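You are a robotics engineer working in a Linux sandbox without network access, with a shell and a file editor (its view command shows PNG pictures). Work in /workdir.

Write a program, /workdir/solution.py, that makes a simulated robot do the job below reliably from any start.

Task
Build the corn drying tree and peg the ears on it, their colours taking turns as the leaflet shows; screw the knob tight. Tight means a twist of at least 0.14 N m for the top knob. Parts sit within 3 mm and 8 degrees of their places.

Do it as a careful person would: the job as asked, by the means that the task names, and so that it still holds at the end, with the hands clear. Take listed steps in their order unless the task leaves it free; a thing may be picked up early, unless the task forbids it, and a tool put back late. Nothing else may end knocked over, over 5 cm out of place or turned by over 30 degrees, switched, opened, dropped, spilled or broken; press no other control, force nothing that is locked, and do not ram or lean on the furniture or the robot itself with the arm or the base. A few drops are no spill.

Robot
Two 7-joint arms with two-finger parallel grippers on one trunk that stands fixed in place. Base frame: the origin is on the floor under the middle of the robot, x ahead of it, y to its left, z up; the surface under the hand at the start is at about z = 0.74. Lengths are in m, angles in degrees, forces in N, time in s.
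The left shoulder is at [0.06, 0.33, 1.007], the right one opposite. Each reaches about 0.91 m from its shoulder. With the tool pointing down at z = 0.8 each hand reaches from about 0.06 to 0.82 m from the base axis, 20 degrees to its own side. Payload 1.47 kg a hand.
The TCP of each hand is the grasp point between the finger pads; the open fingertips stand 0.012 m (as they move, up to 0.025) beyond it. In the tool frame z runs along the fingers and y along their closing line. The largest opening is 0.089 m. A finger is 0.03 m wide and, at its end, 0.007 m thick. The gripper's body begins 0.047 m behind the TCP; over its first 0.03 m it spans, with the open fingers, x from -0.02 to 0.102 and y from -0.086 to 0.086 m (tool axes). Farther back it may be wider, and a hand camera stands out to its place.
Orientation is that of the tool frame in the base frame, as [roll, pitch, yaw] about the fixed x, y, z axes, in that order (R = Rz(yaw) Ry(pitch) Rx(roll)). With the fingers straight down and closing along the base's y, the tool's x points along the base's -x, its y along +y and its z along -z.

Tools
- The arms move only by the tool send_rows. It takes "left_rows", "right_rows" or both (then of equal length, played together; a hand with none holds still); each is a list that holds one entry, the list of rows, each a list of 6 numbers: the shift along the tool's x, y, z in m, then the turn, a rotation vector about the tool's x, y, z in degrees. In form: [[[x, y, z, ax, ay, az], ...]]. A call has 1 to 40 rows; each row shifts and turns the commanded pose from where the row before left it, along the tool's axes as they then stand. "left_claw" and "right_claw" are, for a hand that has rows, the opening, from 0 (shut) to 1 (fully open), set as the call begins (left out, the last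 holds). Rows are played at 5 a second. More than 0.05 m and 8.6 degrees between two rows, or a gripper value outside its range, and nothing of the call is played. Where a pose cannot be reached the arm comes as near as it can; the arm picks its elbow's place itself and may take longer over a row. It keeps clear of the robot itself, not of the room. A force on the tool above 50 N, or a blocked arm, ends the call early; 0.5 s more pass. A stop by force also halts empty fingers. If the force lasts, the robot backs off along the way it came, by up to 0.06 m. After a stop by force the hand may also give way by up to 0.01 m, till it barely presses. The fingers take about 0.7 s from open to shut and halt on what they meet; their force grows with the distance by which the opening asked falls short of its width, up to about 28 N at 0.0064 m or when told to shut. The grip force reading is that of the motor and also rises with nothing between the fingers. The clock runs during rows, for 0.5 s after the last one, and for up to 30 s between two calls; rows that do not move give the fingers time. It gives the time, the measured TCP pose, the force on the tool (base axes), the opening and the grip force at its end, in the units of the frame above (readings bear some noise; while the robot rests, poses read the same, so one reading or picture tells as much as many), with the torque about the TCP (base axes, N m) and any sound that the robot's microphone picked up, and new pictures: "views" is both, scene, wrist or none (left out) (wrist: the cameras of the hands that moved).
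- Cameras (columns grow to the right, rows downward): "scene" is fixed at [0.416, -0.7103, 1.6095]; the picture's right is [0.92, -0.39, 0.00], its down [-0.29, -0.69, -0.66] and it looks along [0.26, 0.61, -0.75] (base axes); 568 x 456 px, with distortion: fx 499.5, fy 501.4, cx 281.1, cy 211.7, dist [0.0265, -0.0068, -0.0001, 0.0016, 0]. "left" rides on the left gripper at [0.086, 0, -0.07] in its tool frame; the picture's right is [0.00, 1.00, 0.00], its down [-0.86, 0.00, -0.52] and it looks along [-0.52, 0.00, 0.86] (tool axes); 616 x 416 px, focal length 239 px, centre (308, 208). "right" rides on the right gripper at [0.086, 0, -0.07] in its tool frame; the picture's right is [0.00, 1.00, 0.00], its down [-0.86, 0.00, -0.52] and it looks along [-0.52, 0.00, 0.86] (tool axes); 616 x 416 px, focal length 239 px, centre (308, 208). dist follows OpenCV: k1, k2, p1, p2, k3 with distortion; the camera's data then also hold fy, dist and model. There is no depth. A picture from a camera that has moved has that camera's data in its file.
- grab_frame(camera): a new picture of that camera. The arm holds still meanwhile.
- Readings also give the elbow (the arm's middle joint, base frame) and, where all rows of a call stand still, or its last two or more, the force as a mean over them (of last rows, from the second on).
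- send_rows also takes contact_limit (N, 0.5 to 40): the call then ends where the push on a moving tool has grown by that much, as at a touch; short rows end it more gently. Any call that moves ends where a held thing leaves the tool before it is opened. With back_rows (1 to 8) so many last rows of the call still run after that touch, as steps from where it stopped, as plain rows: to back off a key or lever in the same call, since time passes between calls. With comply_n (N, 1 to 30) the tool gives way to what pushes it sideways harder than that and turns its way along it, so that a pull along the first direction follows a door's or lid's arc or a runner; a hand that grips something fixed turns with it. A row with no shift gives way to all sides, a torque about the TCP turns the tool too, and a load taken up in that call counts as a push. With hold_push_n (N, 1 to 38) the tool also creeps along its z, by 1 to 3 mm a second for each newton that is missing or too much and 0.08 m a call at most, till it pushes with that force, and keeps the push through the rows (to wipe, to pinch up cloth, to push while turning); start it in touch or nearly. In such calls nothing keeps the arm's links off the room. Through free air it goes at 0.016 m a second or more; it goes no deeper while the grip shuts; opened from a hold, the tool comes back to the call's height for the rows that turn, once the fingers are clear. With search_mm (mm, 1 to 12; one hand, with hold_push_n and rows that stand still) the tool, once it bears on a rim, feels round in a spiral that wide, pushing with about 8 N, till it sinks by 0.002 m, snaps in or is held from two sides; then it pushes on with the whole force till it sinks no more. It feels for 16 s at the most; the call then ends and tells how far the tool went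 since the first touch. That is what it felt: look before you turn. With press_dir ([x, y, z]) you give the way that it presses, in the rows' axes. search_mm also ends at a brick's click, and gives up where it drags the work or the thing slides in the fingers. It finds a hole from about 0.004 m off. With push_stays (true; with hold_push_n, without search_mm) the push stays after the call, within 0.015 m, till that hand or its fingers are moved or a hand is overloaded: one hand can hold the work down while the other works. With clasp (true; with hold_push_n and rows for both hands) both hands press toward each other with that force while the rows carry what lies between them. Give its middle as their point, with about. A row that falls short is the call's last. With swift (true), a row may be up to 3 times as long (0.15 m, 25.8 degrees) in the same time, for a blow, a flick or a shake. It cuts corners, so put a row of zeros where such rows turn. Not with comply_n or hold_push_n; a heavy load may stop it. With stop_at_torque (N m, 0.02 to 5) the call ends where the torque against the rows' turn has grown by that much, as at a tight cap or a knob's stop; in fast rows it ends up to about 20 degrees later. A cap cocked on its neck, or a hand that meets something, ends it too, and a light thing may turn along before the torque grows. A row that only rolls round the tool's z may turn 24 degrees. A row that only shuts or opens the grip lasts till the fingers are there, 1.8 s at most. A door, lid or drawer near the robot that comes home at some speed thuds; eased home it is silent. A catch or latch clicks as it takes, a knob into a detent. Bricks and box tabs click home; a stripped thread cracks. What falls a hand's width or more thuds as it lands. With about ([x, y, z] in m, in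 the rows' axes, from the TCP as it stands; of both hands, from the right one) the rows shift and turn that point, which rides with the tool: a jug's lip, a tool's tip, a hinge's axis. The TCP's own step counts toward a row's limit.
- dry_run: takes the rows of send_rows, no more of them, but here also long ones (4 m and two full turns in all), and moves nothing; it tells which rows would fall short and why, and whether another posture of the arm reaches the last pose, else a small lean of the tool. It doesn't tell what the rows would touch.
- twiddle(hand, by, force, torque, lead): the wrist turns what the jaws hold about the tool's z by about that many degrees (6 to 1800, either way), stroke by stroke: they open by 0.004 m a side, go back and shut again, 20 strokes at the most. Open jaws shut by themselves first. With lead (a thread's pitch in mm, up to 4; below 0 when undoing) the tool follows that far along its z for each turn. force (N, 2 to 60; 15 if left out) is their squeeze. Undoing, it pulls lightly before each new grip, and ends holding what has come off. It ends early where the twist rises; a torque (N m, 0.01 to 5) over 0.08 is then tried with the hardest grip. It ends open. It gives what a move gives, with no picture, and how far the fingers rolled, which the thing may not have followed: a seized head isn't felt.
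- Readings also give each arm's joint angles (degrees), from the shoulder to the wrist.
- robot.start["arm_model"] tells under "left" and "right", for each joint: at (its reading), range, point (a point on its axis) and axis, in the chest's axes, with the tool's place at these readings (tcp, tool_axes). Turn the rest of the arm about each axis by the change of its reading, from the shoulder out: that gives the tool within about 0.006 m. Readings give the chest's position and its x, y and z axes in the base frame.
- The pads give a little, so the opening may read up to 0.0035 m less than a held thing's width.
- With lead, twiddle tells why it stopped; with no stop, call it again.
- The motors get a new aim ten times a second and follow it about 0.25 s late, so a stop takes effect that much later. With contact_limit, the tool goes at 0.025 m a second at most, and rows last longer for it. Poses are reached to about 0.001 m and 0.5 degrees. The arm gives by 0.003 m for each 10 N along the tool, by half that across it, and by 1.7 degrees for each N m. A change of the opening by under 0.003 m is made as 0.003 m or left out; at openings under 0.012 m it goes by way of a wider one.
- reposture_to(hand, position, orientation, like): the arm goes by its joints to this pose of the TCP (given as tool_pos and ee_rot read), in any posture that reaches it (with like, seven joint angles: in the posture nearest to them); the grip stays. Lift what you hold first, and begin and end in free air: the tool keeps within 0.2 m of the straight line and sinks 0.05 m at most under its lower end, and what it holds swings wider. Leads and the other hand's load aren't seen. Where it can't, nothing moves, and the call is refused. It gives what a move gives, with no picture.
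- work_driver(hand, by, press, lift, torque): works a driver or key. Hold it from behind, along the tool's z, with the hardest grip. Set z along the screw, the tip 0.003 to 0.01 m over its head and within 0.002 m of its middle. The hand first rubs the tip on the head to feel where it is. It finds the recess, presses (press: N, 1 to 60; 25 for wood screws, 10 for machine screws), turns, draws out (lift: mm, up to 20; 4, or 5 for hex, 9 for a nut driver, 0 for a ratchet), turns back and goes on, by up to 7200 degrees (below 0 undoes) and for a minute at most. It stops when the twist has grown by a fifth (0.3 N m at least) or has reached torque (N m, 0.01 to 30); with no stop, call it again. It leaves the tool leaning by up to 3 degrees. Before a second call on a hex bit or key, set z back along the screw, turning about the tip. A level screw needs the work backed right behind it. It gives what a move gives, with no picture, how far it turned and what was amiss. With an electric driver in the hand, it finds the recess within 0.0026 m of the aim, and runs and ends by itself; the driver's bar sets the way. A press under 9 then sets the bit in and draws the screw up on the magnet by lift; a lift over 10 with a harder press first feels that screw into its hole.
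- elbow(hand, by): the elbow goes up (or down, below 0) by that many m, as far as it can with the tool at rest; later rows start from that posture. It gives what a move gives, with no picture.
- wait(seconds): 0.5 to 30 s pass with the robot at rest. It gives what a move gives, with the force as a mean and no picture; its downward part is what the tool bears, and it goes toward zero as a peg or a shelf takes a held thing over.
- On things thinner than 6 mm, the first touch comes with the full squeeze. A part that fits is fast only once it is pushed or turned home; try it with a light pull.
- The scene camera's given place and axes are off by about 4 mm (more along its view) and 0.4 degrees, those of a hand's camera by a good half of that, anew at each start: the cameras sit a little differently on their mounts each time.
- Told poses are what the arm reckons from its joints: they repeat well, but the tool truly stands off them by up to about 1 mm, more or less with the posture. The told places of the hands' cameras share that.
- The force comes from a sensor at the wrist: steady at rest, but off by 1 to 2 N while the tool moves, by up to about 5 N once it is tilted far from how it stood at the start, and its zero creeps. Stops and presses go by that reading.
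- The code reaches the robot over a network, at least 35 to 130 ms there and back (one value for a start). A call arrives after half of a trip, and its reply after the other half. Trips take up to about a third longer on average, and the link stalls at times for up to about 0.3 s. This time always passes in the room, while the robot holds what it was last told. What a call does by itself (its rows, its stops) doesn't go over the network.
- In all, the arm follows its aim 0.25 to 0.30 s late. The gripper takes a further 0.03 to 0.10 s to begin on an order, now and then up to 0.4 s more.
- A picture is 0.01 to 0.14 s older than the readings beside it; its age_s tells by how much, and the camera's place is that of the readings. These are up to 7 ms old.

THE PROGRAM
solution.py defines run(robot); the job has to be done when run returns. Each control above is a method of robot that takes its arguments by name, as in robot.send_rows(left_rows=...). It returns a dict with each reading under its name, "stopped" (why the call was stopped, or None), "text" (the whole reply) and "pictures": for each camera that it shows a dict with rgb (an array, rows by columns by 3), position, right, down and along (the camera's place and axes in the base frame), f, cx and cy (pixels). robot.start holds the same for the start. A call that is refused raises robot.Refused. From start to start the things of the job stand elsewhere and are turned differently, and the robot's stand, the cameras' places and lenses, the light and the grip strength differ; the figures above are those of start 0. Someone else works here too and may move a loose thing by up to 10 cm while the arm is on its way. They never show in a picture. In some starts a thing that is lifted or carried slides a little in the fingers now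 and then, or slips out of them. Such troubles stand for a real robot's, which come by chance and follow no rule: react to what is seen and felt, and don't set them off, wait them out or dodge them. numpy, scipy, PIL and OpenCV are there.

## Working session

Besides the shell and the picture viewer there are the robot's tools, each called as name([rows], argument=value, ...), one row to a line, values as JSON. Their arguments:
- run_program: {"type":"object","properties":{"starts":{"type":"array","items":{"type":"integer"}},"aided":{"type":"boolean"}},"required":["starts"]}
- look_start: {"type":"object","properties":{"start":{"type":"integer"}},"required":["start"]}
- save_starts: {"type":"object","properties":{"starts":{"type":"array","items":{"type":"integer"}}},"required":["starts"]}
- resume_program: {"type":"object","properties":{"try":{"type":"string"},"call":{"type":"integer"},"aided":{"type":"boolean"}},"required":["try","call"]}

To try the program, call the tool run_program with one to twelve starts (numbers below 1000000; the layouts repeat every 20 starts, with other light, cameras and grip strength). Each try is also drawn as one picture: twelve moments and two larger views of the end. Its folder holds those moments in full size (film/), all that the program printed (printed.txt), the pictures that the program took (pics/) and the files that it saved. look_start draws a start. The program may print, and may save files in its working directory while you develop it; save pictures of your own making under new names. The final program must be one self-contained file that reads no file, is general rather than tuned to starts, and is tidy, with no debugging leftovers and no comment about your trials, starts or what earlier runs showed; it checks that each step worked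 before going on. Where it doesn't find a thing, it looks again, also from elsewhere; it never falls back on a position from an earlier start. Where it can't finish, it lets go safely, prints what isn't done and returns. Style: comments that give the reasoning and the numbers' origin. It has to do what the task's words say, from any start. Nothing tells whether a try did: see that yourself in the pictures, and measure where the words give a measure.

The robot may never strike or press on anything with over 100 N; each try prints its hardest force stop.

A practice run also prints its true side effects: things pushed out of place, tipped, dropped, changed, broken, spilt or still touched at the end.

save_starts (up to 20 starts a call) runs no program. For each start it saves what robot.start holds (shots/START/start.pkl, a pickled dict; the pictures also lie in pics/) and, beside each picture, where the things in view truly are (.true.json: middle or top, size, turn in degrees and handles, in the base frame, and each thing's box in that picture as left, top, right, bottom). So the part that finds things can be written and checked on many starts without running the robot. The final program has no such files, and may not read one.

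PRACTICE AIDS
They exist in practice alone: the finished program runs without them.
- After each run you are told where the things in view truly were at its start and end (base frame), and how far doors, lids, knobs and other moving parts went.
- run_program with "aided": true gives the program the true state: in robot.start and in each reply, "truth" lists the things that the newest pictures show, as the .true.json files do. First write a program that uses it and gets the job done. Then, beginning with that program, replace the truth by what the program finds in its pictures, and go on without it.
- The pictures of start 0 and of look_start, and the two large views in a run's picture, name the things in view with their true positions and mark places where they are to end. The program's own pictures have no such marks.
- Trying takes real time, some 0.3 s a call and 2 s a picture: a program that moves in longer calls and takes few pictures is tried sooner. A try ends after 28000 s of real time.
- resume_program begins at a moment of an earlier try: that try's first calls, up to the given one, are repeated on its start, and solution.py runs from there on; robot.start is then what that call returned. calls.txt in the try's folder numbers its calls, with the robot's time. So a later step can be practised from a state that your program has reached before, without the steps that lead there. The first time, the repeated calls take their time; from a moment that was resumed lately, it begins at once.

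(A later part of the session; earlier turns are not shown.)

```bash
cd /workdir && cat src/60_job.py
```

```text
# ---------------------------------------------------------------------------
# The tree
# ---------------------------------------------------------------------------
# The leaflet's steps as (part, None) or (wheel, peg). The large wheel is loose while
# it is filled and tips under a one-sided load, so its ears go on in opposite pairs.
STEPS = [("short spacer", None), ("large wheel", None),
         *(("large wheel", peg) for peg in (0, 4, 2, 6, 1, 5, 3, 7)),
         ("long spacer", None), ("small wheel", None), ("washer", None), ("knob", None),
         *(("small wheel", peg) for peg in (0, 2, 4, 1, 3, 5))]
KNOB_STEP = ("knob", None)
FOUND = 0.5         # share of a thing's edges that a true fit finds at the least


class Tree:
    """The foot, and what has been put on it."""

    def __init__(self, foot):
        self.foot, self.wheels, self.done = foot, {}, []

    def target(self, step):
        kind, peg = step
        if peg is not None:
            wheel = self.target((kind, None)).seat
            colour = EAR_COLOURS[kind][peg % 2]
            return Target(Thing("ear", wheel.pads()[peg], wheel.axis, colour=colour), PEG_LENGTH)
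        seat = Thing(kind, at_height(self.foot.base, TABLE + SEATS[kind]),
                     yaw=self.wheels.get("large wheel", self.foot).yaw)
        return Target(self.wheels.get(kind, seat), ROD_TOP - seat.base[2])

    def things(self):
        return [self.foot, replace(self.foot, kind="rod"),
                *(self.target(step).seat for step in self.done)]

    def riders(self, wheel):
        """The ears and bare pegs of a wheel in that pose."""
        return [Thing("ear", pad, wheel.axis, colour=EAR_COLOURS[wheel.kind][peg % 2])
                if (wheel.kind, peg) in self.done else Thing("peg", pad, wheel.axis)
                for peg, pad in enumerate(wheel.pads())]

    def shift_to(self, place):
        shift = at_height(place - self.foot.base, 0)
        self.foot = self.foot.moved(shift)
        self.wheels = {kind: wheel.moved(shift) for kind, wheel in self.wheels.items()}

    def track(self, views, others):
        """Refits the tree by its top wheel or its foot; False if it isn't there."""
        if not self.wheels:
            fit = settle(self.foot, views, [*others, *self.things()[2:]], shift=(3, 3, 0))
        else:
            wheel = list(self.wheels.values())[-1]
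            wheel = replace(wheel, base=at_height(wheel.base, TABLE + SEATS[wheel.kind]))
            fit = settle(wheel, views, [*others, *self.things()], self.riders(wheel),
                         shift=(1.5, 1.5, 0.3), lean=2, reaches=(7, 5, 3, 2, 2))
        if fit.score < FOUND:
            return False
        self.shift_to(fit.middle)
        if self.wheels:
            self.wheels[fit.kind] = fit
        return True

    def locate(self, views, others):
        """Like `track`, but also finds a tree that someone has moved or turned."""
        views = [view for view in views if view.overlooks(self.foot.base)] or views
        if self.track(views, others):
            return True
        for foot in find(resting("foot"), views, self.foot.base, 0.16, others)[:1]:
            self.shift_to(foot.base)
        masks = [sight_of(self.foot, view, others) for view in views]

        def rating(wheel):
            ears = [rider for rider in self.riders(wheel) if rider.kind == "ear"]
            return sum(support(thing, views, masks)[0] for thing in (wheel, *ears))

        for kind, wheel in self.wheels.items():
            spin = max(range(-180, 180, 3), key=lambda spin, wheel=wheel:
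                       rating(replace(wheel, yaw=wheel.yaw + spin)) - abs(spin) / 2000)
            self.wheels[kind] = replace(wheel, yaw=wheel.yaw + spin)
        return self.track(views, others)

    def shows(self, step, views):
        """Whether the pictures show that step's thing in its seat."""
        seat, others = self.target(step).seat, self.things()
        views = [view for view in views if view.overlooks(seat.base)] or views
        masks = [sight_of(seat, view, others[2:]) for view in views]
        if seat.kind in WHEELS and seat.kind not in self.wheels:
            seat = max((replace(seat, yaw=model.yaw) for model in resting(seat.kind)),
                       key=lambda wheel: support(wheel, views, masks)[0])
        fit = settle(seat, views, others[2:], shift=(1.5, 1.5, 1), lean=2)
        there = (fit.score > FOUND and support(fit, views, masks)[0] > SEEN
                 and np.linalg.norm(fit.middle - seat.middle) < 4 * MM)
        if there and seat.kind in WHEELS:
            self.wheels[seat.kind] = fit
        return there


# ---------------------------------------------------------------------------
# The job
# ---------------------------------------------------------------------------
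MIDDLE, SEARCH_RADIUS = np.array([0.6, 0.0, TABLE]), 0.65   # all that the arms can reach
# Poses of the left hand, mirrored for the right: together the viewpoints show each
# spot of the table from several sides.
VIEWPOINTS = [(0.54, 0.07, 10), (0.66, 0.3, 20), (0.4, 0.28, 5)]    # x, y, tilt
REST, REST_HEIGHT = (0.34, 0.36), 1.03
THREAD_PITCH = 1.25             # mm, that of an M8 rod
THREAD_START = 8 * MM           # the knob stands so far over its seat before it is turned
TWIST = 0.23                    # N m: the 0.14 asked for, and more for the wrist sensor's error
TRIES = 6


class Job:
    """The two arms, and what is known of the table."""

    def __init__(self, robot):
        self.robot = robot
        self.arms = [Arm(robot, "left"), Arm(robot, "right")]
        self.tree = None
        self.loose = []             # what is still on the table
        self.scenery = np.zeros((0, 3))
        self.covered = None         # the spots of the table that are not bare wood
        self.homes = []             # flat places on the trays
        self.tight = False

    # ----- looking

    def steps_left(self):
        return [step for step in STEPS if not self.tree or step not in self.tree.done]

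    def look_around(self, heading):
        views = []
        for arm in sorted(self.arms, key=lambda arm: abs(arm.place[1])):
            for x, y, tilt in VIEWPOINTS:
                place = np.array([x, arm.sign * y, REST_HEIGHT])
                self.travel(arm, (place, arm.sign * heading, tilt), FULL_OPENING, look=True)
                views.append(arm.view)
        return views

    def survey(self):
        """Finds the tree and all that is still to go on it; what is missing is looked
        for again from other sides."""
        for heading in (0, -50, 35):
            views = self.look_around(heading)
            if not self.tree:
                for foot in find(resting("foot"), views, MIDDLE, SEARCH_RADIUS)[:1]:
                    self.tree = Tree(foot)
            found = self.tree and self.tree.locate(views, [])
            if found and self.take_stock(views):
                break
        if not found:
            raise Trouble("the foot is not to be seen")
        if not self.covered:
            self.map_table(views)
        return views

    def take_stock(self, views):
        """Lists the loose things; returns whether all are there."""
        wanted = Counter(self.tree.target(step).seat.name for step in self.steps_left())
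        built = self.tree.things()
        matches, doubtful = [], wanted
        for lying in (False, True):     # only what isn't seen standing is sought lying
            for name in doubtful:
                matches += find(resting(name, lying), views, MIDDLE, SEARCH_RADIUS, built)
            matches = distinct(matches)
            doubtful = wanted - Counter(match.name for match in matches if match.score > 0.5)
        stock = [match for name, count in wanted.items()
                 for match in [match for match in matches if match.name == name][:count]]
        self.loose = [place_exactly(thing, views, stock + built) for thing in stock]
        self.loose = [thing for thing in self.loose if thing.score > FOUND]
        return len(self.loose) == wanted.total()

    def map_table(self, views):
        spots = grid(MIDDLE, SEARCH_RADIUS, 5 * MM)
        wood, seen = wood_votes(views, [view.clear for view in views], spots)
        spots = spots[wood <= 0.3 * seen]
        beside_foot = np.hypot(*(spots - self.tree.foot.base).T[:2]) > self.tree.foot.radius + 9 * MM
        self.covered = KDTree(spots[beside_foot, :2])
        self.homes = [thing for thing in self.loose if thing.kind != "ear"]
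        # The leaflet leans back on its stand, from 0.12 m behind the farther wheel on.
        wheels = [thing.base for thing in self.homes if thing.kind in WHEELS]
        for x, y, _ in sorted(wheels, key=lambda base: base[0])[-1:]:
            self.scenery = np.array([(x + 0.11 + rise / 2, y + aside, TABLE + rise)
                                     for rise in np.arange(0.02, 0.25, 0.03)
                                     for aside in np.arange(-0.24, 0.34, 0.03)])

    def obstacles(self, but=None):
        things = self.loose + (self.tree.things() if self.tree else [])
        return np.vstack([self.scenery, *(thing.surface() for thing in things if thing is not but)])

    # ----- moving

    def travel(self, arm, pose, opening=None, look=False):
        """Takes the hand over everything to the pose, with the other one out of the way."""
        self.rest(self.arms[arm is self.arms[0]])
        self.go(arm, pose, opening, look)

    def go(self, arm, pose, opening=None, look=False):
        way = way_over(arm.shifted(0), pose, max(opening or 0, arm.opening), self.obstacles(),
                       arm.load)
        arm.move(*way, opening=opening, look=look)

    def rest(self, arm):
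        place = np.array([REST[0], arm.sign * REST[1], REST_HEIGHT])
        if apart(arm.place, place) > 0.02:
            self.go(arm, (place, 0, 0))

    # ----- handling

    def plan(self, things, target):
        """The easiest way to bring one of the things to the target with one grip,
        as (cost, arm, thing, high pose, low pose); None if there is none."""
        plans = []
        for thing, arm in itertools.product(things, self.arms):
            points = self.obstacles(but=thing)
            for tilt in TILTS[thing.kind] if thing.lean <= UPRIGHT else range(-20, 61, 10):
                grasp = easiest(arm, grasps(arm, thing, tilt), opening_for(thing), points)
                if grasp:
                    cost, high, low = grasp
                    put = placing(arm, Load(thing, low[0], tool_axes(*low[1:])), target, points)
                    if put:
                        cost += put[0] + apart(arm.place, thing.base) - 2 * arm.sign * thing.base[1]
                        plans.append((cost, arm, thing, high, low))
        return min(plans, key=lambda plan: plan[0], default=None)

    def free_spots(self, thing):
        """Flat places with room around them to stand the thing on, nearest first."""
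        spots = [home.base for home in self.homes
                 if thing.kind not in WHEELS or home.kind == thing.kind]
        if thing.kind not in WHEELS:
            spots += [spot for spot in grid(MIDDLE, 0.45, 25 * MM)
                      if self.covered.query(spot[:2])[0] > 30 * MM]
        others = KDTree(self.obstacles(but=thing)[:, :2])
        spots = [spot for spot in spots if others.query(spot[:2])[0] > 38 * MM]
        spots.sort(key=lambda spot: apart(spot, thing.middle) + apart(spot, self.tree.foot.base))
        return [Target(replace(thing, base=spot, axis=UP)) for spot in spots]

    def pick(self, arm, thing, high, low):
        """Looks at the thing from close by and grips it."""
        self.travel(arm, high, opening_for(thing), look=True)
        others = [other for other in self.loose + self.tree.things() if other is not thing]
        seen = place_exactly(thing, [arm.view], others)
        if (seen.score < FOUND
                or support(seen, [arm.view], [sight_of(seen, arm.view, others)])[0] < SEEN):
            raise Trouble(f"the {thing.name} is no longer where it was")
        shift = seen.middle - thing.middle
        arm.feel((high[0] + shift - 5 * MM * UP, *high[1:]), (low[0] + shift, *low[1:]), limit=4)
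        if arm.place[2] > (low[0] + shift)[2] + 6 * MM:
            raise Trouble(f"the fingers met something beside the {thing.name}")
        arm.set_opening(0)
        # The pads give by up to 3.5 mm, and an ear is slimmer toward its tip.
        if not -5 * MM < arm.opening - 2 * thing.radius < 3 * MM:
            arm.set_opening(opening_for(thing))
            raise Trouble(f"the fingers did not close on the {thing.name}")
        closing = arm.axes[:, 1]    # along this line the fingers have centred it
        arm.load = Load(seen.moved(closing * ((arm.place - seen.middle) @ closing)),
                        arm.place, arm.axes)
        self.loose.remove(thing)

    def look_at_load(self, arm):
        """Finds how the thing sits in the fingers now."""
        view, name = arm.view, arm.load.thing.name
        if arm.opening < arm.load.thing.radius:
            raise Trouble(f"the {name} slipped out of the fingers")
        held = follow(arm.load.at(view.tool_place, view.tool_axes), view)
        if held.score > FOUND:
            arm.load = Load(held, view.tool_place, view.tool_axes)
        return held

    def line_up(self, arm, target_now):
        """Holds the load over its target till both are seen where they are taken to be;
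        returns the pose to let go in."""
        for _ in range(4):
            choice = placing(arm, arm.load, target_now(), self.obstacles())
            if not choice:
                break
            _, high, planned = choice
            self.travel(arm, high, look=True)
            held = self.look_at_load(arm)
            if target_now().pin and not self.tree.locate([arm.view], [held, *self.loose]):
                raise Trouble("the tree is not where it was")
            low = target_now().poses(arm.load, high[1])[1]
            if apart(low[0], planned[0]) < 6 * MM and abs(low[2] - planned[2]) < 6:
                return low
        raise Trouble(f"the {arm.load.thing.name} cannot be put in place with this grip")

    def lower(self, arm, target, pose):
        """Feels the load down its pin; returns whether it came to its seat."""
        seat, (place, heading, tilt) = target.seat, pose
        home = arm.load.pose_for(seat, heading)[0]
        arm.move((home + (target.pin + 7 * MM) * seat.axis, heading, tilt), step=15 * MM)
        # Aim past the seat, to feel it: a loose wheel first tips by up to 10 mm.
        past = 0 if place[2] > home[2] + MM else 12 * MM
        near = 5 * MM + THREAD_START * (target.on_rod and seat.kind == "knob") * 0.7
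        for limit in (3, 5, 7):     # each stop lets the bore's chamfer shift the hand
            arm.feel(arm.shifted(-((arm.aim - place) @ seat.axis + past) * seat.axis), limit=limit)
            if arm.opening < seat.radius:
                raise Trouble(f"the {seat.name} slipped out of the fingers")
            if (arm.place - place) @ seat.axis < near:
                return True
        return False

    def put(self, arm, target_now):
        """Brings the load to the target and lets go of it."""
        for _ in range(3):
            pose = self.line_up(arm, target_now)
            if self.lower(arm, target_now(), pose):
                thing, arm.load = arm.load.at(arm.place, arm.axes), None
                arm.set_opening(opening_for(thing))
                return thing
            arm.move(target_now().poses(arm.load, arm.heading)[0], step=10 * MM)
        raise Trouble(f"the {arm.load.thing.name} does not go down to its seat")

    def withdraw(self, arm, thing, look=False):
        """Lifts the open fingers straight off the thing, and off the rod."""
        top = thing.base[2] + thing.height
        if apart(thing.base, self.tree.foot.base) < 20 * MM:
            top = max(top, ROD_TOP)
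        rise = top + 20 * MM + finger_drop(arm.tilt) - arm.aim[2]
        arm.move(arm.shifted(max(rise, 0) * UP), step=20 * MM, look=look)

    def set_down(self, arm, target):
        thing = self.put(arm, lambda: target)
        self.withdraw(arm, thing)
        self.loose.append(replace(thing, base=at_height(thing.base, target.seat.base[2]), axis=UP))

    def stand_within_reach(self, things, target):
        """Stands one of the things where it can be taken to the target from."""
        for thing in things:
            for spot in self.free_spots(thing)[:40]:
                plan = self.plan([thing], spot)
                if plan and self.plan([spot.seat], target):
                    self.pick(*plan[1:])
                    self.set_down(plan[1], spot)
                    return
        raise Trouble(f"no {target.seat.name} can be taken" if things
                      else f"no {target.seat.name} is to be seen")

    def do(self, step):
        """Puts that step's thing on the tree and sees that it sits there."""
        if not self.tree.wheels:
            self.make_room()
        target = self.tree.target(step)
        for _ in range(3):
            things = [thing for thing in self.loose if thing.name == target.seat.name]
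            plan = self.plan([thing for thing in things if thing.lean <= UPRIGHT], target)
            if plan:
                break
            self.stand_within_reach(things, target)
        else:
            raise Trouble(f"no {target.seat.name} can be brought to the tree")
        arm = plan[1]
        self.pick(*plan[1:])
        thing = self.put(arm, lambda: self.tree.target(step))
        if step == KNOB_STEP:
            self.tighten(arm)
        self.withdraw(arm, thing, look=True)
        if thing.kind == "ear":     # the wheel has tipped under it
            self.tree.track([arm.view], [thing, *self.loose])
        if not self.tree.shows(step, [arm.view]):
            raise Trouble(f"the {thing.name} is not seen in its seat")
        self.tree.done.append(step)

    def make_room(self):
        """Slides the foot to where the arms reach all pegs and the large wheel is clear
        of the loose things. It is too heavy to carry."""
        foot = self.tree.foot
        left, right = self.arms

        def drawback(spot):
            # Far pegs need the left arm's stretch; the hand needs 40 mm beside the wheel.
            return (max(apart(spot, left.shoulder) - 0.7, 0)
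                    + max(apart(spot, right.shoulder) - 0.68, 0)
                    + max(0, *(0.15 - apart(spot, thing.middle) for thing in self.loose)))

        def room(spot):
            return self.covered.query(np.linspace(foot.base, spot, 6)[1:, :2], k=[3])[0].min()

        if drawback(foot.base) < 12 * MM:
            return
        spots = [spot for spot in grid(foot.base, 0.15, 5 * MM) if room(spot) > foot.radius + 2 * MM]
        spot = min([foot.base, *spots], key=lambda spot: 5 * drawback(spot) + apart(spot, foot.base))
        if drawback(foot.base) - drawback(spot) < 10 * MM:
            return
        # Held low and eased upward, the foot slides without tipping.
        rod = Thing("rod", at_height(foot.base, LOWEST_ON_ROD))
        shift, opening = spot - foot.base, 40 * MM
        points = np.vstack([self.obstacles(), self.obstacles() - shift])
        for arm in (right, left):
            high = at_height(rod.base, ROD_TOP + 50 * MM)
            choices = [(0.0, (high, heading, 40), (rod.base, heading, 40))
                       for heading in headings_at(arm, rod.base, 10)
                       if arm.reaches(rod.base + shift, heading, 40)]
            choice = easiest(arm, choices, opening, points[points[:, 2] < OVER_ALL])
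            if choice:
                break
        else:
            return
        self.travel(arm, choice[1], opening, look=True)
        if not self.tree.locate([arm.view], self.loose) or apart(self.tree.foot.base, foot.base) > 5 * MM:
            raise Trouble("the foot is no longer where it was")
        pose = choice[2][1:]
        arm.move((at_height(self.tree.foot.base, ROD_TOP + 10 * MM), *pose), step=20 * MM)
        arm.feel((at_height(self.tree.foot.base, LOWEST_ON_ROD), *pose), limit=4)
        arm.set_opening(0)
        slide = [arm.shifted(2 * MM * UP), arm.shifted(shift + 2 * MM * UP), arm.shifted(shift)]
        arm.play(arm.rows_through(slide, 6 * MM))
        arm.set_opening(opening)
        self.tree.shift_to(arm.place)
        self.withdraw(arm, self.tree.foot, look=True)
        if not self.tree.locate([arm.view], self.loose):
            raise Trouble("the foot did not come along")

    def tighten(self, arm):
        """Screws the knob down till the wrist feels the twist."""
        arm.move((at_height(self.tree.foot.base, arm.aim[2]), arm.heading, 0), step=5 * MM)
        for _ in range(6):
            arm.command("twiddle", by=720, lead=THREAD_PITCH, torque=TWIST)
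            if arm.reply["stopped"]:
                self.tight = True
                return
        raise Trouble("the knob does not get tight")

    def let_go(self):
        """Leaves both hands empty and clear, with what they held stood on the table."""
        for arm in self.arms:
            if arm.load and arm.opening < arm.load.thing.radius:
                arm.load = None
            if arm.load:
                held = arm.load.at(arm.place, arm.axes)
                spots = (spot for spot in self.free_spots(held)
                         if placing(arm, arm.load, spot, self.obstacles()))
                for spot in itertools.islice(spots, 1):
                    self.set_down(arm, spot)

    def insist(self, step):
        """Does the step; after a mishap takes stock and tries again."""
        for attempt in range(TRIES):
            try:
                if attempt or not self.tree:
                    self.let_go()
                    views = self.survey()
                    if attempt and self.tree.shows(step, views):
                        self.tree.done.append(step)
                        return True
                self.do(step)
                return True
            except (Trouble, self.robot.Refused) as trouble:
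                print(f"Mishap: {trouble}")
        return False

    def work(self):
        for step in STEPS:
            # The tree can be finished with an ear short, but not without a part.
            if not self.insist(step) and step[1] is None:
                break
        self.let_go()
        for arm in sorted(self.arms, key=lambda arm: -arm.place[0]):
            self.rest(arm)
        print("Not done:", self.steps_left()) if self.steps_left() else print("Done.")


def run(robot):
    Job(robot).work()
```

```bash
cd /workdir; cat build.sh; cat dev/hook.py; cat dev/tr.sh; cat dev/show.py; cat dev/data.py; ls runs; nproc; free -g
```

```text
#!/bin/sh
# ./build.sh [final]
cat src/*.py > lib_dev.py
if [ "$1" = final ]; then cat src/*.py > solution.py; else cat src/*.py $1 dev/hook.py > solution.py; fi
python3 -m py_compile solution.py && wc -l solution.py


# ---- dev logging ----
import pickle as _pk, sys as _sys, time as _tm
np.set_printoptions(precision=4, suppress=True, linewidth=200)
_LOG = []; _TR = open('trace.txt', 'w'); _T0 = _tm.time()
_read0 = Arm._read
def _who():
    f = _sys._getframe(2); n = []
    while f:
        if f.f_code.co_filename.endswith('solution.py') and f.f_code.co_name not in ('run', 'play', '<lambda>', '_read1'): n.append(f.f_code.co_name)
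        f = f.f_back
    return '/'.join(n[::-1][-4:])
def _read1(s, reply):
    _read0(s, reply); who = _who(); pic = reply['pictures'].get(s.side); tag = ''
    if pic is not None:
        tag = 'PIC%d' % len(_LOG); s.view.index = len(_LOG)
        _LOG.append(dict(side=s.side, who=who, pic={k: v for k, v in pic.items() if k != 'rgb'}, opening=s.opening, mount=s.mount, time=reply['time'], truth=reply.get('truth'), fits=[]))
    extra = [l[:110] for l in reply['text'].split('\n') if not l.startswith(('time', 'left_', 'right_', 'chest', 'left joints', 'right joints'))]
    _TR.write(f"{reply['time']} {s.side[0]} {who} {(s.place*1000).round(1)} h{s.heading:.0f} t{s.tilt:.0f} w{s.opening*1000:.1f} F{s.force} Tz{s.torque[2]} q{s.joints.round().astype(int).tolist()} {tag} {' | '.join(extra)}\n"); _TR.flush()
Arm._read = _read1
_print0 = print
def print(*a, **k):
    _print0(*a, **k); _print0('##', *a, file=_TR)
if 'settle' in globals():
    _settle0 = settle
    def settle(thing, views, *a, **k):
        r = _settle0(thing, views, *a, **k)
        if hasattr(views[-1], 'index'):
            _LOG[views[-1].index]['fits'].append((vars(thing).copy(), vars(r).copy()))
        _TR.write(f"      fit {_sys._getframe(1).f_code.co_name} {r.name} {(r.base*1000).round(1)} d{((r.base-thing.base)*1000).round(1)} ax{np.degrees(r.axis[:2]).round(1)} yaw{r.yaw:.1f} s{r.score:.2f} n{len(views)}\n")
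        return r
_run0 = run
def run(robot):
    try: _run0(robot)
    finally:
        _pk.dump(_LOG, open('log.pkl', 'wb')); print('real', round(_tm.time() - _T0), 'cpu', round(_tm.process_time()), 'pics', len(_LOG)); _TR.flush()
#!/bin/sh
# compact trace: tr.sh run from to
d=$(ls -d /workdir/runs/$(echo $1 | sed 's/_/_start/')); awk -v a=${2:-0} -v b=${3:-99999} '/^[0-9]/{t=$1} t>=a&&t<=b' $d/trace.txt | grep -v "place_exactly.* n[2-9]" | sed -e 's#/travel/go/move##; s#insist/##; s#do/##; s/  */ /g; s/\[ /[/g; s/, /,/g; s/stopped in row \([0-9]*\) (.* hand): the force on the tool changed.*/TOUCH/; s/ Tz[-0-9.]*//' | cut -c1-${4:-170}
# show.py out cols scale R  run:idx[,idx..] ...   (R=0 full picture; else crop radius round the fit chosen by idx.k)
from data import *
out,cols,s,R=sys.argv[1],int(sys.argv[2]),float(sys.argv[3]),int(sys.argv[4]);ims=[];lab=[]
for a in sys.argv[5:]:
    d,ix=a.split(':');ix=[(int(i.split('.')[0]),int(i.split('.')[1]) if '.' in i else None) for i in ix.split(',')]
    V=runlog(d.replace('_','_start') if 'start' not in d else d,only=[i for i,_ in ix])
    for i,k in ix:
        v=V[i];F=[Thing(**b) for _,b in v.e['fits']];v.rgb=(255*(v.rgb/255)**0.8).astype(np.uint8)
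        im=draw(v,F if k is None else [F[k]],s,text=not R)
        if k is not None: im=draw(v,[edges_of(Thing(**v.e['fits'][k][0]),v)[::3]],s,(255,0,255),im)
        if R:
            c=((v.project(F[k or 0].middle) if F else np.array([308,290]))*s).astype(int);r=int(R*s);im=np.pad(im,((900,900),(900,900),(0,0)))[c[1]+900-r:c[1]+900+r,c[0]+900-r:c[0]+900+r]
        ims.append(im);lab.append(f'{d}:{i} {v.e["who"][:14]}'+(f' {F[k].score:.2f}' if k is not None else ''))
mont(ims,f'/workdir/v/{out}.png',cols,1,labels=lab)
import sys,pickle,json,glob,os,time
sys.path.insert(0,'/workdir');sys.path.insert(0,'/workdir/dev')
os.system('cat /workdir/src/*.py > /workdir/lib_dev.py')
from lib_dev import *
import lib_dev
from PIL import Image
from mont import mont
np.set_printoptions(precision=3,suppress=True,linewidth=200)
def shot(n):
    s=pickle.load(open(f'/workdir/shots/{n}/start.pkl','rb'));out={};truth={}
    for f in glob.glob(f'/workdir/shots/{n}/pics/*.true.json'):
        j=json.load(open(f))
        for t in (j['things'] if isinstance(j,dict) else j): truth[t['name']]=t
    for side in('left','right'):
        v=View(s['pictures'][side],s[side+'_gripper_width'],np.zeros(6));v.rgb=np.array(s['pictures'][side]['rgb']);v.side=side;out[side]=v
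    return out,truth
def runlog(d,fresh=False,only=None):
    d=d if os.path.isdir(d) else sorted(glob.glob('/workdir/runs/'+d))[-1]
    log=pickle.load(open(d+'/log.pkl','rb'));files={s:sorted(glob.glob(f'{d}/pics/*_{s}.png'),key=lambda f:int(os.path.basename(f).split('_')[0])) for s in('left','right')}
    mounts={s:np.zeros(6) for s in files};views=[]
    for i,e in enumerate(log):
        f=files[e['side']].pop(0)
        if only is not None and i not in only: views.append(None);continue
        rgb=np.array(Image.open(f).convert('RGB'))
        v=View({**e['pic'],'rgb':rgb},e['opening'],mounts[e['side']] if fresh else e['mount']);v.rgb=rgb;v.side=e['side'];v.e=e;v.index=i;v.file=f;views.append(v)
    return views
def draw(v,things,s=1,col=(0,255,255),im=None,text=True):
    im=cv2.resize(v.rgb,None,fx=s,fy=s,interpolation=cv2.INTER_CUBIC) if im is None else im
    for t in things:
        e=edges_of(t,v) if isinstance(t,Thing) else t
        p=(v.project(e[:,0])+0.5)*s-0.5
        for q in p:
            x,y=int(round(q[0])),int(round(q[1]))
            if 0<=x<im.shape[1] and 0<=y<im.shape[0]: im[y:y+(2 if s>=3 else 1),x:x+(2 if s>=3 else 1)]=col
        if text and isinstance(t,Thing) and np.abs(p).max()<1e4: cv2.putText(im,f'{t.name[:3]}{t.score:.2f}'.replace('0.','.'),tuple(int(a) for a in p.max(0)),0,0.35,col,1)
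    return im
NAMES={'drying tree foot':'foot','short spacer':'short spacer','long spacer':'long spacer','large peg wheel':'large wheel','small peg wheel':'small wheel','brass collar':'washer','top knob':'knob'}
def tothing(t):
    n=t['name'];b=np.array([*t['centre'][:2],t['foot_top_z'][0]])
    if 'corn ear' in n: return Thing('ear',b,colour=n.split()[0])
    if n in NAMES: return Thing(NAMES[n],b,yaw=t['yaw'])
def truths(lst):
    out=[]
    for t in lst:
        x=tothing(t)
        if x and not any(o.kind==x.kind and apart(o.base,x.base)<0.005 for o in out): out.append(x)
    return out
def shottruth(n):
    l=[]
    for f in glob.glob(f'/workdir/shots/{n}/pics/*.true.json'):
        j=json.load(open(f));l+=(j['things'] if isinstance(j,dict) else j)
    return truths(l)
002_start0
003_start0
004_start0
005_start0
006_start23
006_start27
006_start29
006_start36
007_start0
007_start23
007_start27
007_start29
2
               total        used        free      shared  buff/cache   available
Mem:               3           0           3           0           0           3
Swap:              0           0           0
```

View /workdir/start0/pics/000_scene.png

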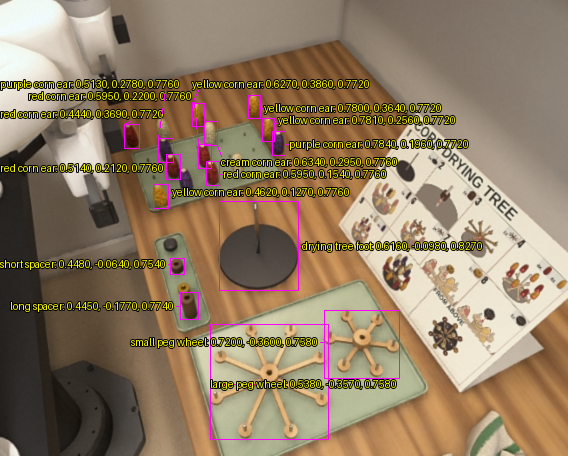

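```bash
cd /workdir && dev/tr.sh 007_0 0 200 190 | tail -50; python3 dev/show.py a 3 3 70 007_0:9.0,9.1,10.0
```

```text
0.0 l __init__/__init__ [429.3 173.2 1054.4] h-180 t0 w88.8 F[0. 0. 0.] q[40,-16,-14,118,-4,77,-153] PIC0 
0.0 r __init__/__init__ [365.4 -140.1 1076.5] h180 t0 w88.8 F[0. 0. 0.] q[60,-25,-22,121,-10,82,-139] PIC1 
6.5 l travel/rest/go/move [340.1 360.1 1030.7] h-0 t0 w88.8 F[0.2 0. 0. ] q[-6,-39,-1,140,0,79,-6] 
12.7 r look_around [540.1 -69.9 1029.5] h-0 t10 w88.8 F[0.1 -0.2 0.1] q[45,7,-15,101,-4,64,31] PIC2 
15.6 r look_around [660.2 -300.3 1030. ] h0 t20 w88.8 F[-0.1 0. 0. ] q[31,10,-30,102,6,49,-1] PIC3 
18.4 r look_around [399.9 -279.9 1029.8] h0 t5 w88.8 F[0. -0.2 0. ] q[33,-32,-19,136,-12,71,20] PIC4 
20.5 r travel/rest/go/move [339.6 -360.2 1030.3] h0 t0 w88.8 F[0. 0.1 0.1] q[28,-44,-24,140,-17,82,12] 
23.7 l look_around [541. 69.2 1029.6] h0 t10 w88.8 F[0.3 0.2 -0.1] q[6,7,26,101,-9,64,35] PIC5 
26.6 l look_around [660.9 300.8 1030.6] h0 t20 w88.8 F[0.2 0.1 0. ] q[-10,10,14,102,-5,49,6] PIC6 
29.5 l look_around [400.1 279.9 1029.8] h-0 t5 w88.8 F[0.2 0.1 0. ] q[-8,-32,13,136,7,70,2] PIC7 
 fit track foot [617. -98.7 740. ] d[-0.5 1.3 0. ] ax[0. 0.] yaw0.0 s0.73 n6
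49.1 l travel/rest/go/move [339.8 359.8 1030.1] h-0 t-0 w88.8 F[0. 0. 0.] q[-11,-40,4,141,2,79,-8] 
52.8 r pick [448.7 -63.7 848.7] h-15 t40 w38.9 F[0. 0.1 -0.2] q[15,6,29,139,-74,38,121] PIC8 
 fit place_exactly short spacer [447.6 -64.4 744. ] d[-0.8 -0.1 0. ] ax[0. 0.] yaw0.0 s0.91 n1
56.8 r pick/feel [448. -64.9 777.5] h-15 t40 w38.9 F[0.1 -0.1 -0.4] q[18,19,26,136,-90,41,136] 
58.1 r pick/set_opening [447.9 -64.7 777.7] h-15 t40 w25.1 F[0.3 0. -0.2] q[18,19,26,136,-90,41,136] 
62.2 r line_up [617.6 -98. 976.5] h70 t40 w24.8 F[-0.8 0.4 1. ] q[-55,49,83,112,-28,36,-38] PIC9 
 fit exactly short spacer [616.6 -100.6 942.5] d[-0.8 -2.2 -0.3] ax[-0.6 2.2] yaw85.3 s0.59 n1
 fit exactly short spacer [615.2 -103.9 940.9] d[-0.5 -0.7 -0.9] ax[2.3 6. ] yaw85.4 s0.96 n1
 fit track foot [615.5 -98.2 740. ] d[-1.6 0.5 0. ] ax[0. 0.] yaw0.0 s0.94 n1
## Mishap: the short spacer cannot be put in place with this grip
65.2 r line_up [650.9 -121.9 851. ] h70 t46 w24.8 F[-0.9 0.4 1.3] q[-50,64,69,111,-33,22,-48] PIC10 
 fit exactly short spacer [649.9 -124.1 814.4] d[0.1 -0.1 -0.5] ax[0.1 -0.1] yaw85.5 s0.92 n1
67.1 r set_down/put/lower/move [651.7 -121.8 788.2] h70 t46 w24.8 F[-2.6 -0.7 9. ] q[-46,69,63,110,-36,17,-51] 
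## Mishap: the right hand did not get there: it fell short
69.4 r line_up [650.4 -123.3 846.9] h70 t46 w24.8 F[-0.7 0.3 1.2] q[-50,64,69,111,-34,22,-48] PIC11 
## Mishap: the right hand did not get there: it fell short
71.5 r line_up [650.7 -122.4 851.6] h70 t46 w24.8 F[-0.7 0.5 1.1] q[-50,63,69,111,-33,22,-48] PIC12 
 fit exactly short spacer [649.7 -124.7 815.6] d[-0. 0.1 0.6] ax[0.4 0.1] yaw85.4 s0.89 n1
73.4 r set_down/put/lower/move [651.3 -122.4 788.1] h70 t46 w24.8 F[-2.7 -0.9 9. ] q[-46,69,63,110,-37,17,-50] 
## Mishap: the right hand did not get there: it fell short
75.7 r line_up [650.4 -123.3 846.5] h70 t46 w24.8 F[-0.7 0.5 1.2] q[-50,64,68,111,-33,22,-48] PIC13 
## Mishap: the right hand did not get there: it fell short
77.8 r line_up [650.7 -122.6 850. ] h70 t46 w24.8 F[-0.7 0.4 1.2] q[-50,64,69,111,-34,22,-48] PIC14 
 fit exactly short spacer [649.7 -124.6 814.4] d[-0.1 0.1 0.4] ax[0.4 -0.3] yaw85.4 s0.93 n1
79.7 r set_down/put/lower/move [651.1 -122.7 787.6] h70 t46 w25.1 F[-3.5 -1.5 10.5] q[-47,70,63,110,-36,17,-50] 
## Mishap: the right hand did not get there: it fell short
82.0 r line_up [650.8 -122.8 845. ] h70 t46 w25.1 F[-0.3 0.3 0.9] q[-50,65,69,111,-35,22,-47] PIC15 
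## real 103 cpu 20 pics 16
```

View /workdir/v/a.png

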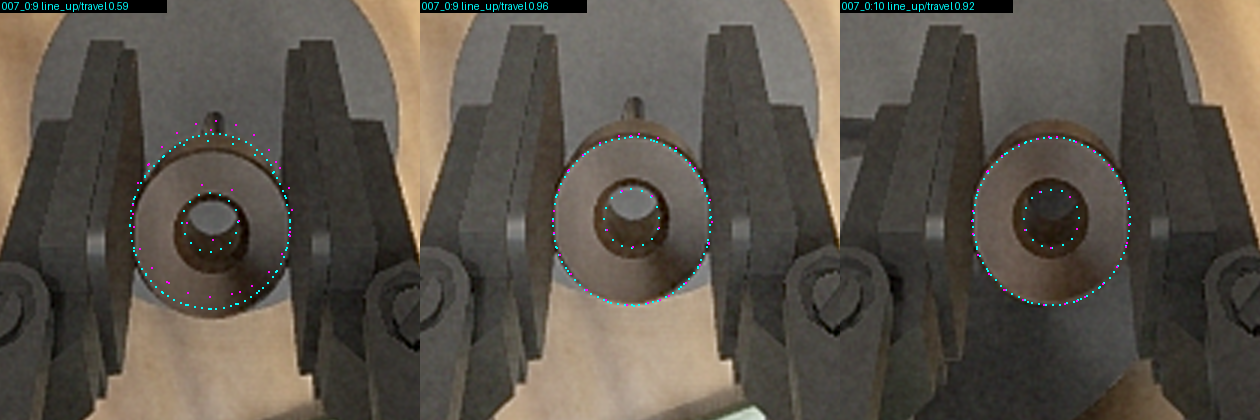

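```bash
cd /workdir && for r in 23 27 29; do echo == $r; grep -h "exactly.*\(spacer\|wheel\|washer\|knob\)" runs/007_start$r/trace.txt | grep -v "place_exactly" | sed 's/  */ /g' | cut -c1-120; done; grep -n "##" runs/007_start29/trace.txt
```

```text
== 23
 fit exactly short spacer [503.2 67.1 940.9] d[ 0.5 -0.3 -0.7] ax[0. 1.1] yaw25.1 s0.86 n1
 fit exactly large wheel [503.3 68.8 943.4] d[-0. 0.6 0.1] ax[ 0.4 -0.1] yaw19.9 s0.93 n1
 fit exactly long spacer [501.4 69.8 941.8] d[-0. 0.1 -0.3] ax[ 0.2 -0.2] yaw-14.8 s0.90 n1
 fit exactly small wheel [501.5 68.4 942.5] d[-0.3 -0.1 -0.1] ax[ 0.4 -0.5] yaw78.5 s0.84 n1
 fit exactly washer [502.4 67.8 940.7] d[-0.6 -0.4 -0.9] ax[-0.8 -0.4] yaw-15.0 s0.90 n1
 fit exactly knob [504.6 68.3 941. ] d[ 1. -0.4 -0.1] ax[-0.1 -0.5] yaw34.9 s0.92 n1
== 27
 fit exactly short spacer [562.2 94.3 941.8] d[-0.3 -0. -0.4] ax[-0.3 0.1] yaw84.4 s0.81 n1
 fit exactly large wheel [563.1 94.3 941.6] d[0.1 0. 0.4] ax[-0.1 0.4] yaw-50.1 s0.90 n1
 fit exactly long spacer [562.1 95. 941.3] d[ 0. 0.1 -0.3] ax[ 0.1 -0.1] yaw-5.2 s0.80 n1
 fit exactly long spacer [562.1 95. 940.7] d[0. 0.2 0.4] ax[ 0. -0.2] yaw-5.2 s0.82 n1
 fit exactly small wheel [562. 95.2 942.9] d[0.2 0.7 0.3] ax[ 0.1 -0.1] yaw69.4 s0.89 n1
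 fit exactly washer [560.5 96. 941.9] d[-0.5 0.5 -0.1] ax[-0.7 0.4] yaw15.1 s0.89 n1
 fit exactly knob [561.6 95.6 940.7] d[-0.6 0.5 -0.2] ax[0.1 0.5] yaw104.9 s0.95 n1
== 29
 fit exactly short spacer [ 643.2 -157.5 940.9] d[-0.4 -1. -0.4] ax[-0.2 -0. ] yaw114.8 s0.90 n1
 fit exactly large wheel [ 599.7 -124.1 943.4] d[0.1 0.4 0.2] ax[ 0.4 -0.1] yaw70.4 s0.94 n1
 fit exactly long spacer [ 598.3 -123.2 942.7] d[-0. 0.4 0.3] ax[-0.1 -0. ] yaw-5.2 s0.85 n1
 fit exactly small wheel [ 599.5 -124.4 942.9] d[0.1 0.1 0.2] ax[ 0.1 -0.4] yaw54.8 s0.84 n1
 fit exactly washer [ 597.4 -124.2 942.3] d[ 0.1 0. -0.3] ax[-0.8 -1.1] yaw55.2 s0.94 n1
63:## Mishap: the right hand did not get there: it fell short
210:## Mishap: the right hand did not get there: it fell short
283:## Mishap: the long spacer is not seen in its seat
336:## Mishap: no long spacer is to be seen
398:## Mishap: the washer is not seen in its seat
416:## Mishap: no washer can be taken
434:## Mishap: no washer can be taken
452:## Mishap: no washer can be taken
470:## Mishap: no washer can be taken
488:## Mishap: no washer can be taken
490:## Not done: [('washer', None), ('knob', None), ('small wheel', 0), ('small wheel', 2), ('small wheel', 4), ('small wheel', 1), ('small wheel', 3), ('small wheel', 5)]
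491:## real 887 cpu 152 pics 132
```

```bash
cd /workdir && dev/tr.sh 007_29 30 215 170 | grep -v look_around | head -60
```

```text
50.1 r make_room [680.7 -176.3 963.8] h-30 t40 w40.0 F[-0.5 -0.3 -0.2] q[32,19,-13,105,-44,38,82] PIC8 
 fit track foot [681. -176.6 740. ] d[0.5 -0.6 0. ] ax[0. 0.] yaw0.0 s0.89 n1
51.4 r make_room/move [680.9 -176.8 923.6] h-30 t40 w40.0 F[-0.4 -0.8 0. ] q[33,22,-14,106,-48,35,87] 
56.4 r make_room/feel [681.1 -176.5 814.7] h-30 t40 w40.0 F[0.1 -0.7 0. ] q[35,35,-19,106,-56,24,101] 
57.7 r make_room/set_opening [681. -176.7 814.6] h-30 t40 w7.5 F[-0.5 -0.6 -0.1] q[35,35,-19,106,-56,24,101] 
61.8 r work/make_room [605.9 -128.3 816.4] h-30 t40 w0.0 F[-0.3 -0.4 0.1] q[45,27,-19,117,-61,29,112] stopped in row 18 (right hand): the held thing left the tool; the co
63.0 r make_room/set_opening [606. -128.4 816.3] h-30 t40 w40.0 F[-0.3 -0.3 0.3] q[45,27,-19,117,-61,29,112] 
65.4 r make_room/withdraw/move [605.9 -128.7 962.2] h-30 t40 w40.0 F[-0.1 -0.6 -0.4] q[44,11,-15,114,-48,44,92] PIC9 
 fit track foot [604.3 -125.9 740. ] d[-1.7 2.5 0. ] ax[0. 0.] yaw0.0 s0.02 n1
 fit track foot [643.7 -156.7 740. ] d[0.2 -0.8 0. ] ax[0. 0.] yaw0.0 s0.95 n1
68.5 r pick [437.2 -108.7 848.6] h-45 t40 w40.0 F[0.4 -0.4 -0.2] q[54,8,-8,134,-52,53,130] PIC10 
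 fit place_exactly short spacer [436.6 -109.6 744. ] d[-0.4 -0.5 0. ] ax[0. 0.] yaw0.0 s0.95 n1
72.4 r pick/feel [437.3 -109.5 779. ] h-45 t40 w40.0 F[-0.4 0. 0. ] q[53,18,-8,133,-58,46,139] 
73.7 r pick/set_opening [437.2 -109.6 779. ] h-45 t40 w24.8 F[-0.3 -0.1 0.3] q[53,18,-8,133,-58,46,139] 
79.3 r line_up [643.8 -156.1 976.3] h70 t40 w24.8 F[-0.7 0.1 0.4] q[121,-68,-88,105,-49,50,-32] PIC11 
 fit exactly short spacer [643.2 -157.5 940.9] d[-0.4 -1. -0.4] ax[-0.2 -0. ] yaw114.8 s0.90 n1
 fit track foot [643.4 -157.3 740. ] d[-0.3 -0.6 0. ] ax[0. 0.] yaw0.0 s0.99 n1
80.6 r put/lower/move [644.4 -155.3 956.4] h70 t40 w24.8 F[-0.3 -0.5 0. ] q[121,-69,-90,106,-50,48,-32] 
86.3 r put/lower/feel [644.5 -155.1 839.5] h70 t40 w24.8 F[-1. -0.6 -0.1] q[124,-76,-102,109,-59,38,-33] TOUCH
88.1 r put/lower/feel [644.9 -154.9 814.9] h70 t40 w24.8 F[-2.9 -3. 1.6] q[125,-77,-105,108,-60,36,-33] 
89.2 r put/set_opening [644.7 -154.1 814.2] h70 t40 w38.7 F[-0.4 -0.2 0.2] q[125,-77,-105,108,-60,36,-33] 
91.6 r withdraw/move [644.4 -154.4 962.4] h70 t40 w38.7 F[-0.4 -0.2 0.3] q[122,-68,-90,106,-49,49,-32] PIC12 
 fit shows short spacer [642.3 -158.7 756.8] d[-1.1 -1.5 -0.2] ax[0.7 1.9] yaw-0.0 s0.80 n1
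93.7 r make_room [643.1 -156.5 963.2] h60 t40 w38.7 F[-0.3 -0.2 0.2] q[119,-64,-91,111,-54,41,-19] PIC13 
 fit track foot [643.8 -156.8 740. ] d[0.4 0.5 0. ] ax[0. 0.] yaw0.0 s0.95 n1
94.9 r make_room/move [644.2 -156. 923.4] h60 t40 w38.7 F[0.4 -0.4 0.4] q[120,-65,-96,113,-57,37,-18] 
100.0 r make_room/feel [644.2 -157. 815.2] h60 t40 w38.7 F[-0.5 0.1 0.2] q[125,-71,-110,113,-66,26,-18] 
101.2 r make_room/set_opening [644.3 -157.1 815.2] h60 t40 w7.5 F[0.1 -0.3 0.3] q[125,-71,-110,113,-66,26,-18] 
104.7 r work/make_room [601.4 -120.8 811.9] h60 t40 w7.5 F[3.9 -4.2 -0.2] q[127,-64,-113,120,-73,19,-5] 
106.1 r make_room/set_opening [601.4 -120.7 811.9] h60 t40 w40.0 F[-0.4 -0.8 0.7] q[127,-64,-113,120,-73,19,-5] 
108.5 r make_room/withdraw/move [598.3 -117. 966.2] h60 t40 w40.0 F[-0.5 -0.6 0.3] q[117,-59,-90,120,-55,36,-11] PIC14 
## Mishap: the right hand did not get there: it fell short
119.6 r travel/rest/go/move [339.4 -359.4 1029.9] h-0 t-0 w88.8 F[-0.4 -0.5 -0.1] q[60,-60,-41,138,-35,94,33] 
 fit track foot [599.7 -124.6 740. ] d[-1.7 -3.9 0. ] ax[0. 0.] yaw0.0 s0.70 n6
 fit shows large wheel [598.7 -125.7 778.2] d[-1. -1.1 1.2] ax[4.1 0.5] yaw42.6 s0.09 n4
136.3 l travel/rest/go/move [339.4 359.8 1030. ] h-0 t0 w88.8 F[0.3 -0.1 -0.1] q[8,-40,-10,141,-7,79,1] 
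139.4 r pick [535.3 -470. 848.6] h41 t40 w44.9 F[-0.6 -0.5 0.3] q[69,-91,-92,130,-75,53,-27] PIC21 
 fit place_exactly large wheel [536.2 -471.3 744. ] d[0.4 -1. 0. ] ax[0. 0.] yaw40.8 s0.92 n1
143.2 r pick/feel [536.1 -471.1 782.3] h41 t40 w44.9 F[-0.4 -0.4 0.2] q[70,-94,-101,129,-82,48,-29] 
144.5 r pick/set_opening [536.1 -470.8 782.4] h41 t40 w30.8 F[-0.3 0. 0.3] q[70,-94,-101,129,-82,48,-29] 
148.4 r line_up [599.8 -124.4 981.6] h70 t40 w30.8 F[-0.6 -0.5 -0.8] q[120,-79,-79,113,-64,58,-18] PIC22 
 fit exactly large wheel [599.7 -124.1 943.4] d[0.1 0.4 0.2] ax[0.4 -0.1] yaw70.4 s0.94 n1
 fit track foot [598.1 -124.7 740. ] d[-1.7 -0.1 0. ] ax[0. 0.] yaw0.0 s0.79 n1
149.7 r put/lower/move [597.9 -125. 959.3] h70 t40 w30.8 F[-0.5 -0.5 -0.9] q[120,-80,-81,114,-66,55,-18] 
152.2 r put/lower/feel [598.8 -125. 924. ] h70 t40 w30.8 F[0. -0.6 -0.9] q[119,-82,-86,116,-69,52,-19] TOUCH
157.8 r put/lower/feel [598.6 -125.2 815.4] h70 t40 w30.8 F[-0.5 -0.6 0.4] q[120,-87,-99,117,-79,42,-20] TOUCH
158.8 r put/set_opening [598.6 -125.2 815.3] h70 t40 w45.2 F[-0.3 -0.5 0.1] q[120,-87,-99,117,-79,42,-20] 
161.2 r withdraw/move [598.5 -125.2 963.6] h70 t40 w45.2 F[-0.5 -0.4 -0.4] q[120,-79,-81,114,-65,55,-19] PIC23 
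 fit shows large wheel [598.3 -125.2 777.2] d[0.3 -0.4 0.2] ax[-0. -0.3] yaw25.3 s0.96 n1
164.9 r pick [464.1 54.4 845.2] h35 t-0 w45.2 F[-0.4 -0.2 -0.6] q[167,-58,-103,101,-59,74,44] PIC24 
 fit place_exactly yellow ear [464. 54.2 744. ] d[-0.1 -0. 0. ] ax[0. 0.] yaw0.0 s0.80 n1
168.6 r pick/feel [463.9 54.4 782.7] h35 t-0 w42.4 F[-0.2 -0.6 0.1] q[169,-62,-109,102,-65,68,46] 
169.6 r pick/set_opening [463.8 54.3 782.6] h35 t-0 w30.0 F[-0.3 -0.5 0. ] q[169,-62,-109,102,-65,68,46] 
172.7 r line_up [686.8 -83.3 898.7] h20 t-0 w30.0 F[-0.3 -0.8 -0.3] q[171,-65,-111,57,-58,88,23] PIC25 
 fit exactly yellow ear [686.9 -83.3 860.3] d[-0.1 -0.1 0.2] ax[0.2 0.1] yaw-14.6 s0.78 n1
 fit exactly yellow ear [686.9 -83.3 860.3] d[-0.1 -0.1 0.2] ax[0.2 0.1] yaw-14.6 s0.78 n1
 fit track large wheel [598.5 -124.9 777.1] d[0.2 0.2 0.1] ax[0. -0.2] yaw25.2 s0.93 n1
174.8 r put/lower/move [686.9 -82.6 850.2] h20 t-0 w30.0 F[0. -0.8 -0.5] q[170,-68,-112,61,-60,83,25] 
177.1 r put/lower/feel [687.8 -83. 819.2] h20 t-0 w30.0 F[-0.1 -0.5 0.8] q[169,-70,-113,63,-61,80,25] TOUCH
178.1 r put/set_opening [687. -82.8 819.2] h20 t-0 w43.9 F[-0.4 -0.1 -0.2] q[169,-70,-113,63,-61,80,25] 
```

```bash
cd /workdir && for r in 23 27 29; do echo == $r; grep -B1 -h "fit shows \(.*spacer\|washer\|knob\)" runs/007_start$r/trace.txt | grep -o "PIC[0-9]*\|fit shows.*" | sed 's/  */ /g' | cut -c1-120 | tr '\n' ' ' | sed 's/ n\([0-9]\) / n\1\n/g'; done
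```

```text
== 23
PIC16 fit shows short spacer [501.8 69.3 756.6] d[ 0.1 0.4 -0.4] ax[ 1.1 -1.4] yaw0.0 s0.76 n1
PIC46 fit shows long spacer [504.3 68.5 802.9] d[ 2. -0.1 -0.1] ax[-0.8 0.3] yaw18.7 s0.61 n1
fit shows long spacer [501.8 67.5 803. ] d[-0.4 -0.5 0. ] ax[ 0.6 -0.1] yaw18.6 s0.81 n6
PIC77 fit shows washer [503.2 67.7 889. ] d[ 0.4 -0.4 0. ] ax[0.3 1.3] yaw18.5 s0.82 n1
PIC80 fit shows knob [501.9 69.3 899.2] d[ 0.2 -0.1 0.2] ax[ 0.1 -0.3] yaw18.5 s0.84 n1
== 27
PIC16 fit shows short spacer [561.5 93.5 756.6] d[-0.9 -0.6 -0.4] ax[0.6 1.5] yaw-0.0 s0.87 n1
PIC46 fit shows long spacer [561.7 94.7 803.2] d[-0.4 -0.2 0.2] ax[0.2 0.9] yaw40.0 s0.70 n1
fit shows long spacer [561.7 93.8 803.1] d[ 0.2 -0.7 0.1] ax[-0.3 0.4] yaw39.6 s0.79 n4
fit shows long spacer [562. 95. 802.4] d[-0.1 -0.1 -0.6] ax[ 0. -0.1] yaw39.6 s0.63 n6
PIC82 fit shows washer [562.1 93.9 888.3] d[-0.4 -0.5 -0.7] ax[0.7 0.2] yaw40.1 s0.80 n1
fit shows washer [563.1 94.5 889.7] d[ 0.8 -0.3 0.7] ax[-0.4 -0.7] yaw40.1 s0.67 n4
PIC97 fit shows knob [562. 94.5 899. ] d[-0.2 -0. 0. ] ax[0.1 0.3] yaw40.1 s0.83 n1
== 29
PIC12 fit shows short spacer [ 642.3 -158.7 756.8] d[-1.1 -1.5 -0.2] ax[0.7 1.9] yaw-0.0 s0.80 n1
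PIC65 fit shows long spacer [ 597.9 -124.3 803. ] d[-0. 0.1 0. ] ax[0.7 1.3] yaw25.2 s0.67 n1
fit shows long spacer [ 598.1 -123.7 803. ] d[-0.7 -0.3 -0. ] ax[ 0.2 -0.3] yaw25.3 s0.73 n4
fit shows long spacer [ 598. -124.5 803.7] d[-0.3 -0.4 0.7] ax[-0. -0.2] yaw25.2 s0.78 n4
PIC101 fit shows washer [ 599. -124.4 889.5] d[ 0.5 -0. 0.5] ax[1. 0.3] yaw25.1 s0.82 n1
fit shows washer [ 598.7 -124.1 889.6] d[ 0.1 -0.3 0.6] ax[0.6 2.6] yaw25.1 s0.65 n4
fit shows washer [ 598.9 -124.1 889.7] d[ 0.2 -0.4 0.7] ax[0.2 2.7] yaw25.1 s0.69 n4
fit shows washer [ 598.7 -124. 889.9] d[ 0.1 -0.4 0.9] ax[0.4 3. ] yaw25.1 s0.62 n4
fit shows washer [ 598.9 -124.1 889.6] d[ 0.2 -0.4 0.6] ax[-0.3 2.9] yaw25.1 s0.64 n4
fit shows washer [ 598.9 -123.8 889.8] d[ 0.1 -0.3 0.8] ax[0.1 2.6] yaw25.1 s0.63 n4
```

```bash
cd /workdir && python3 dev/show.py a 4 4 40 007_23:46.0,77.0,80.0 007_27:46.0,82.0 007_29:65.0,101.0,12.0
```

```text
(no output)
```

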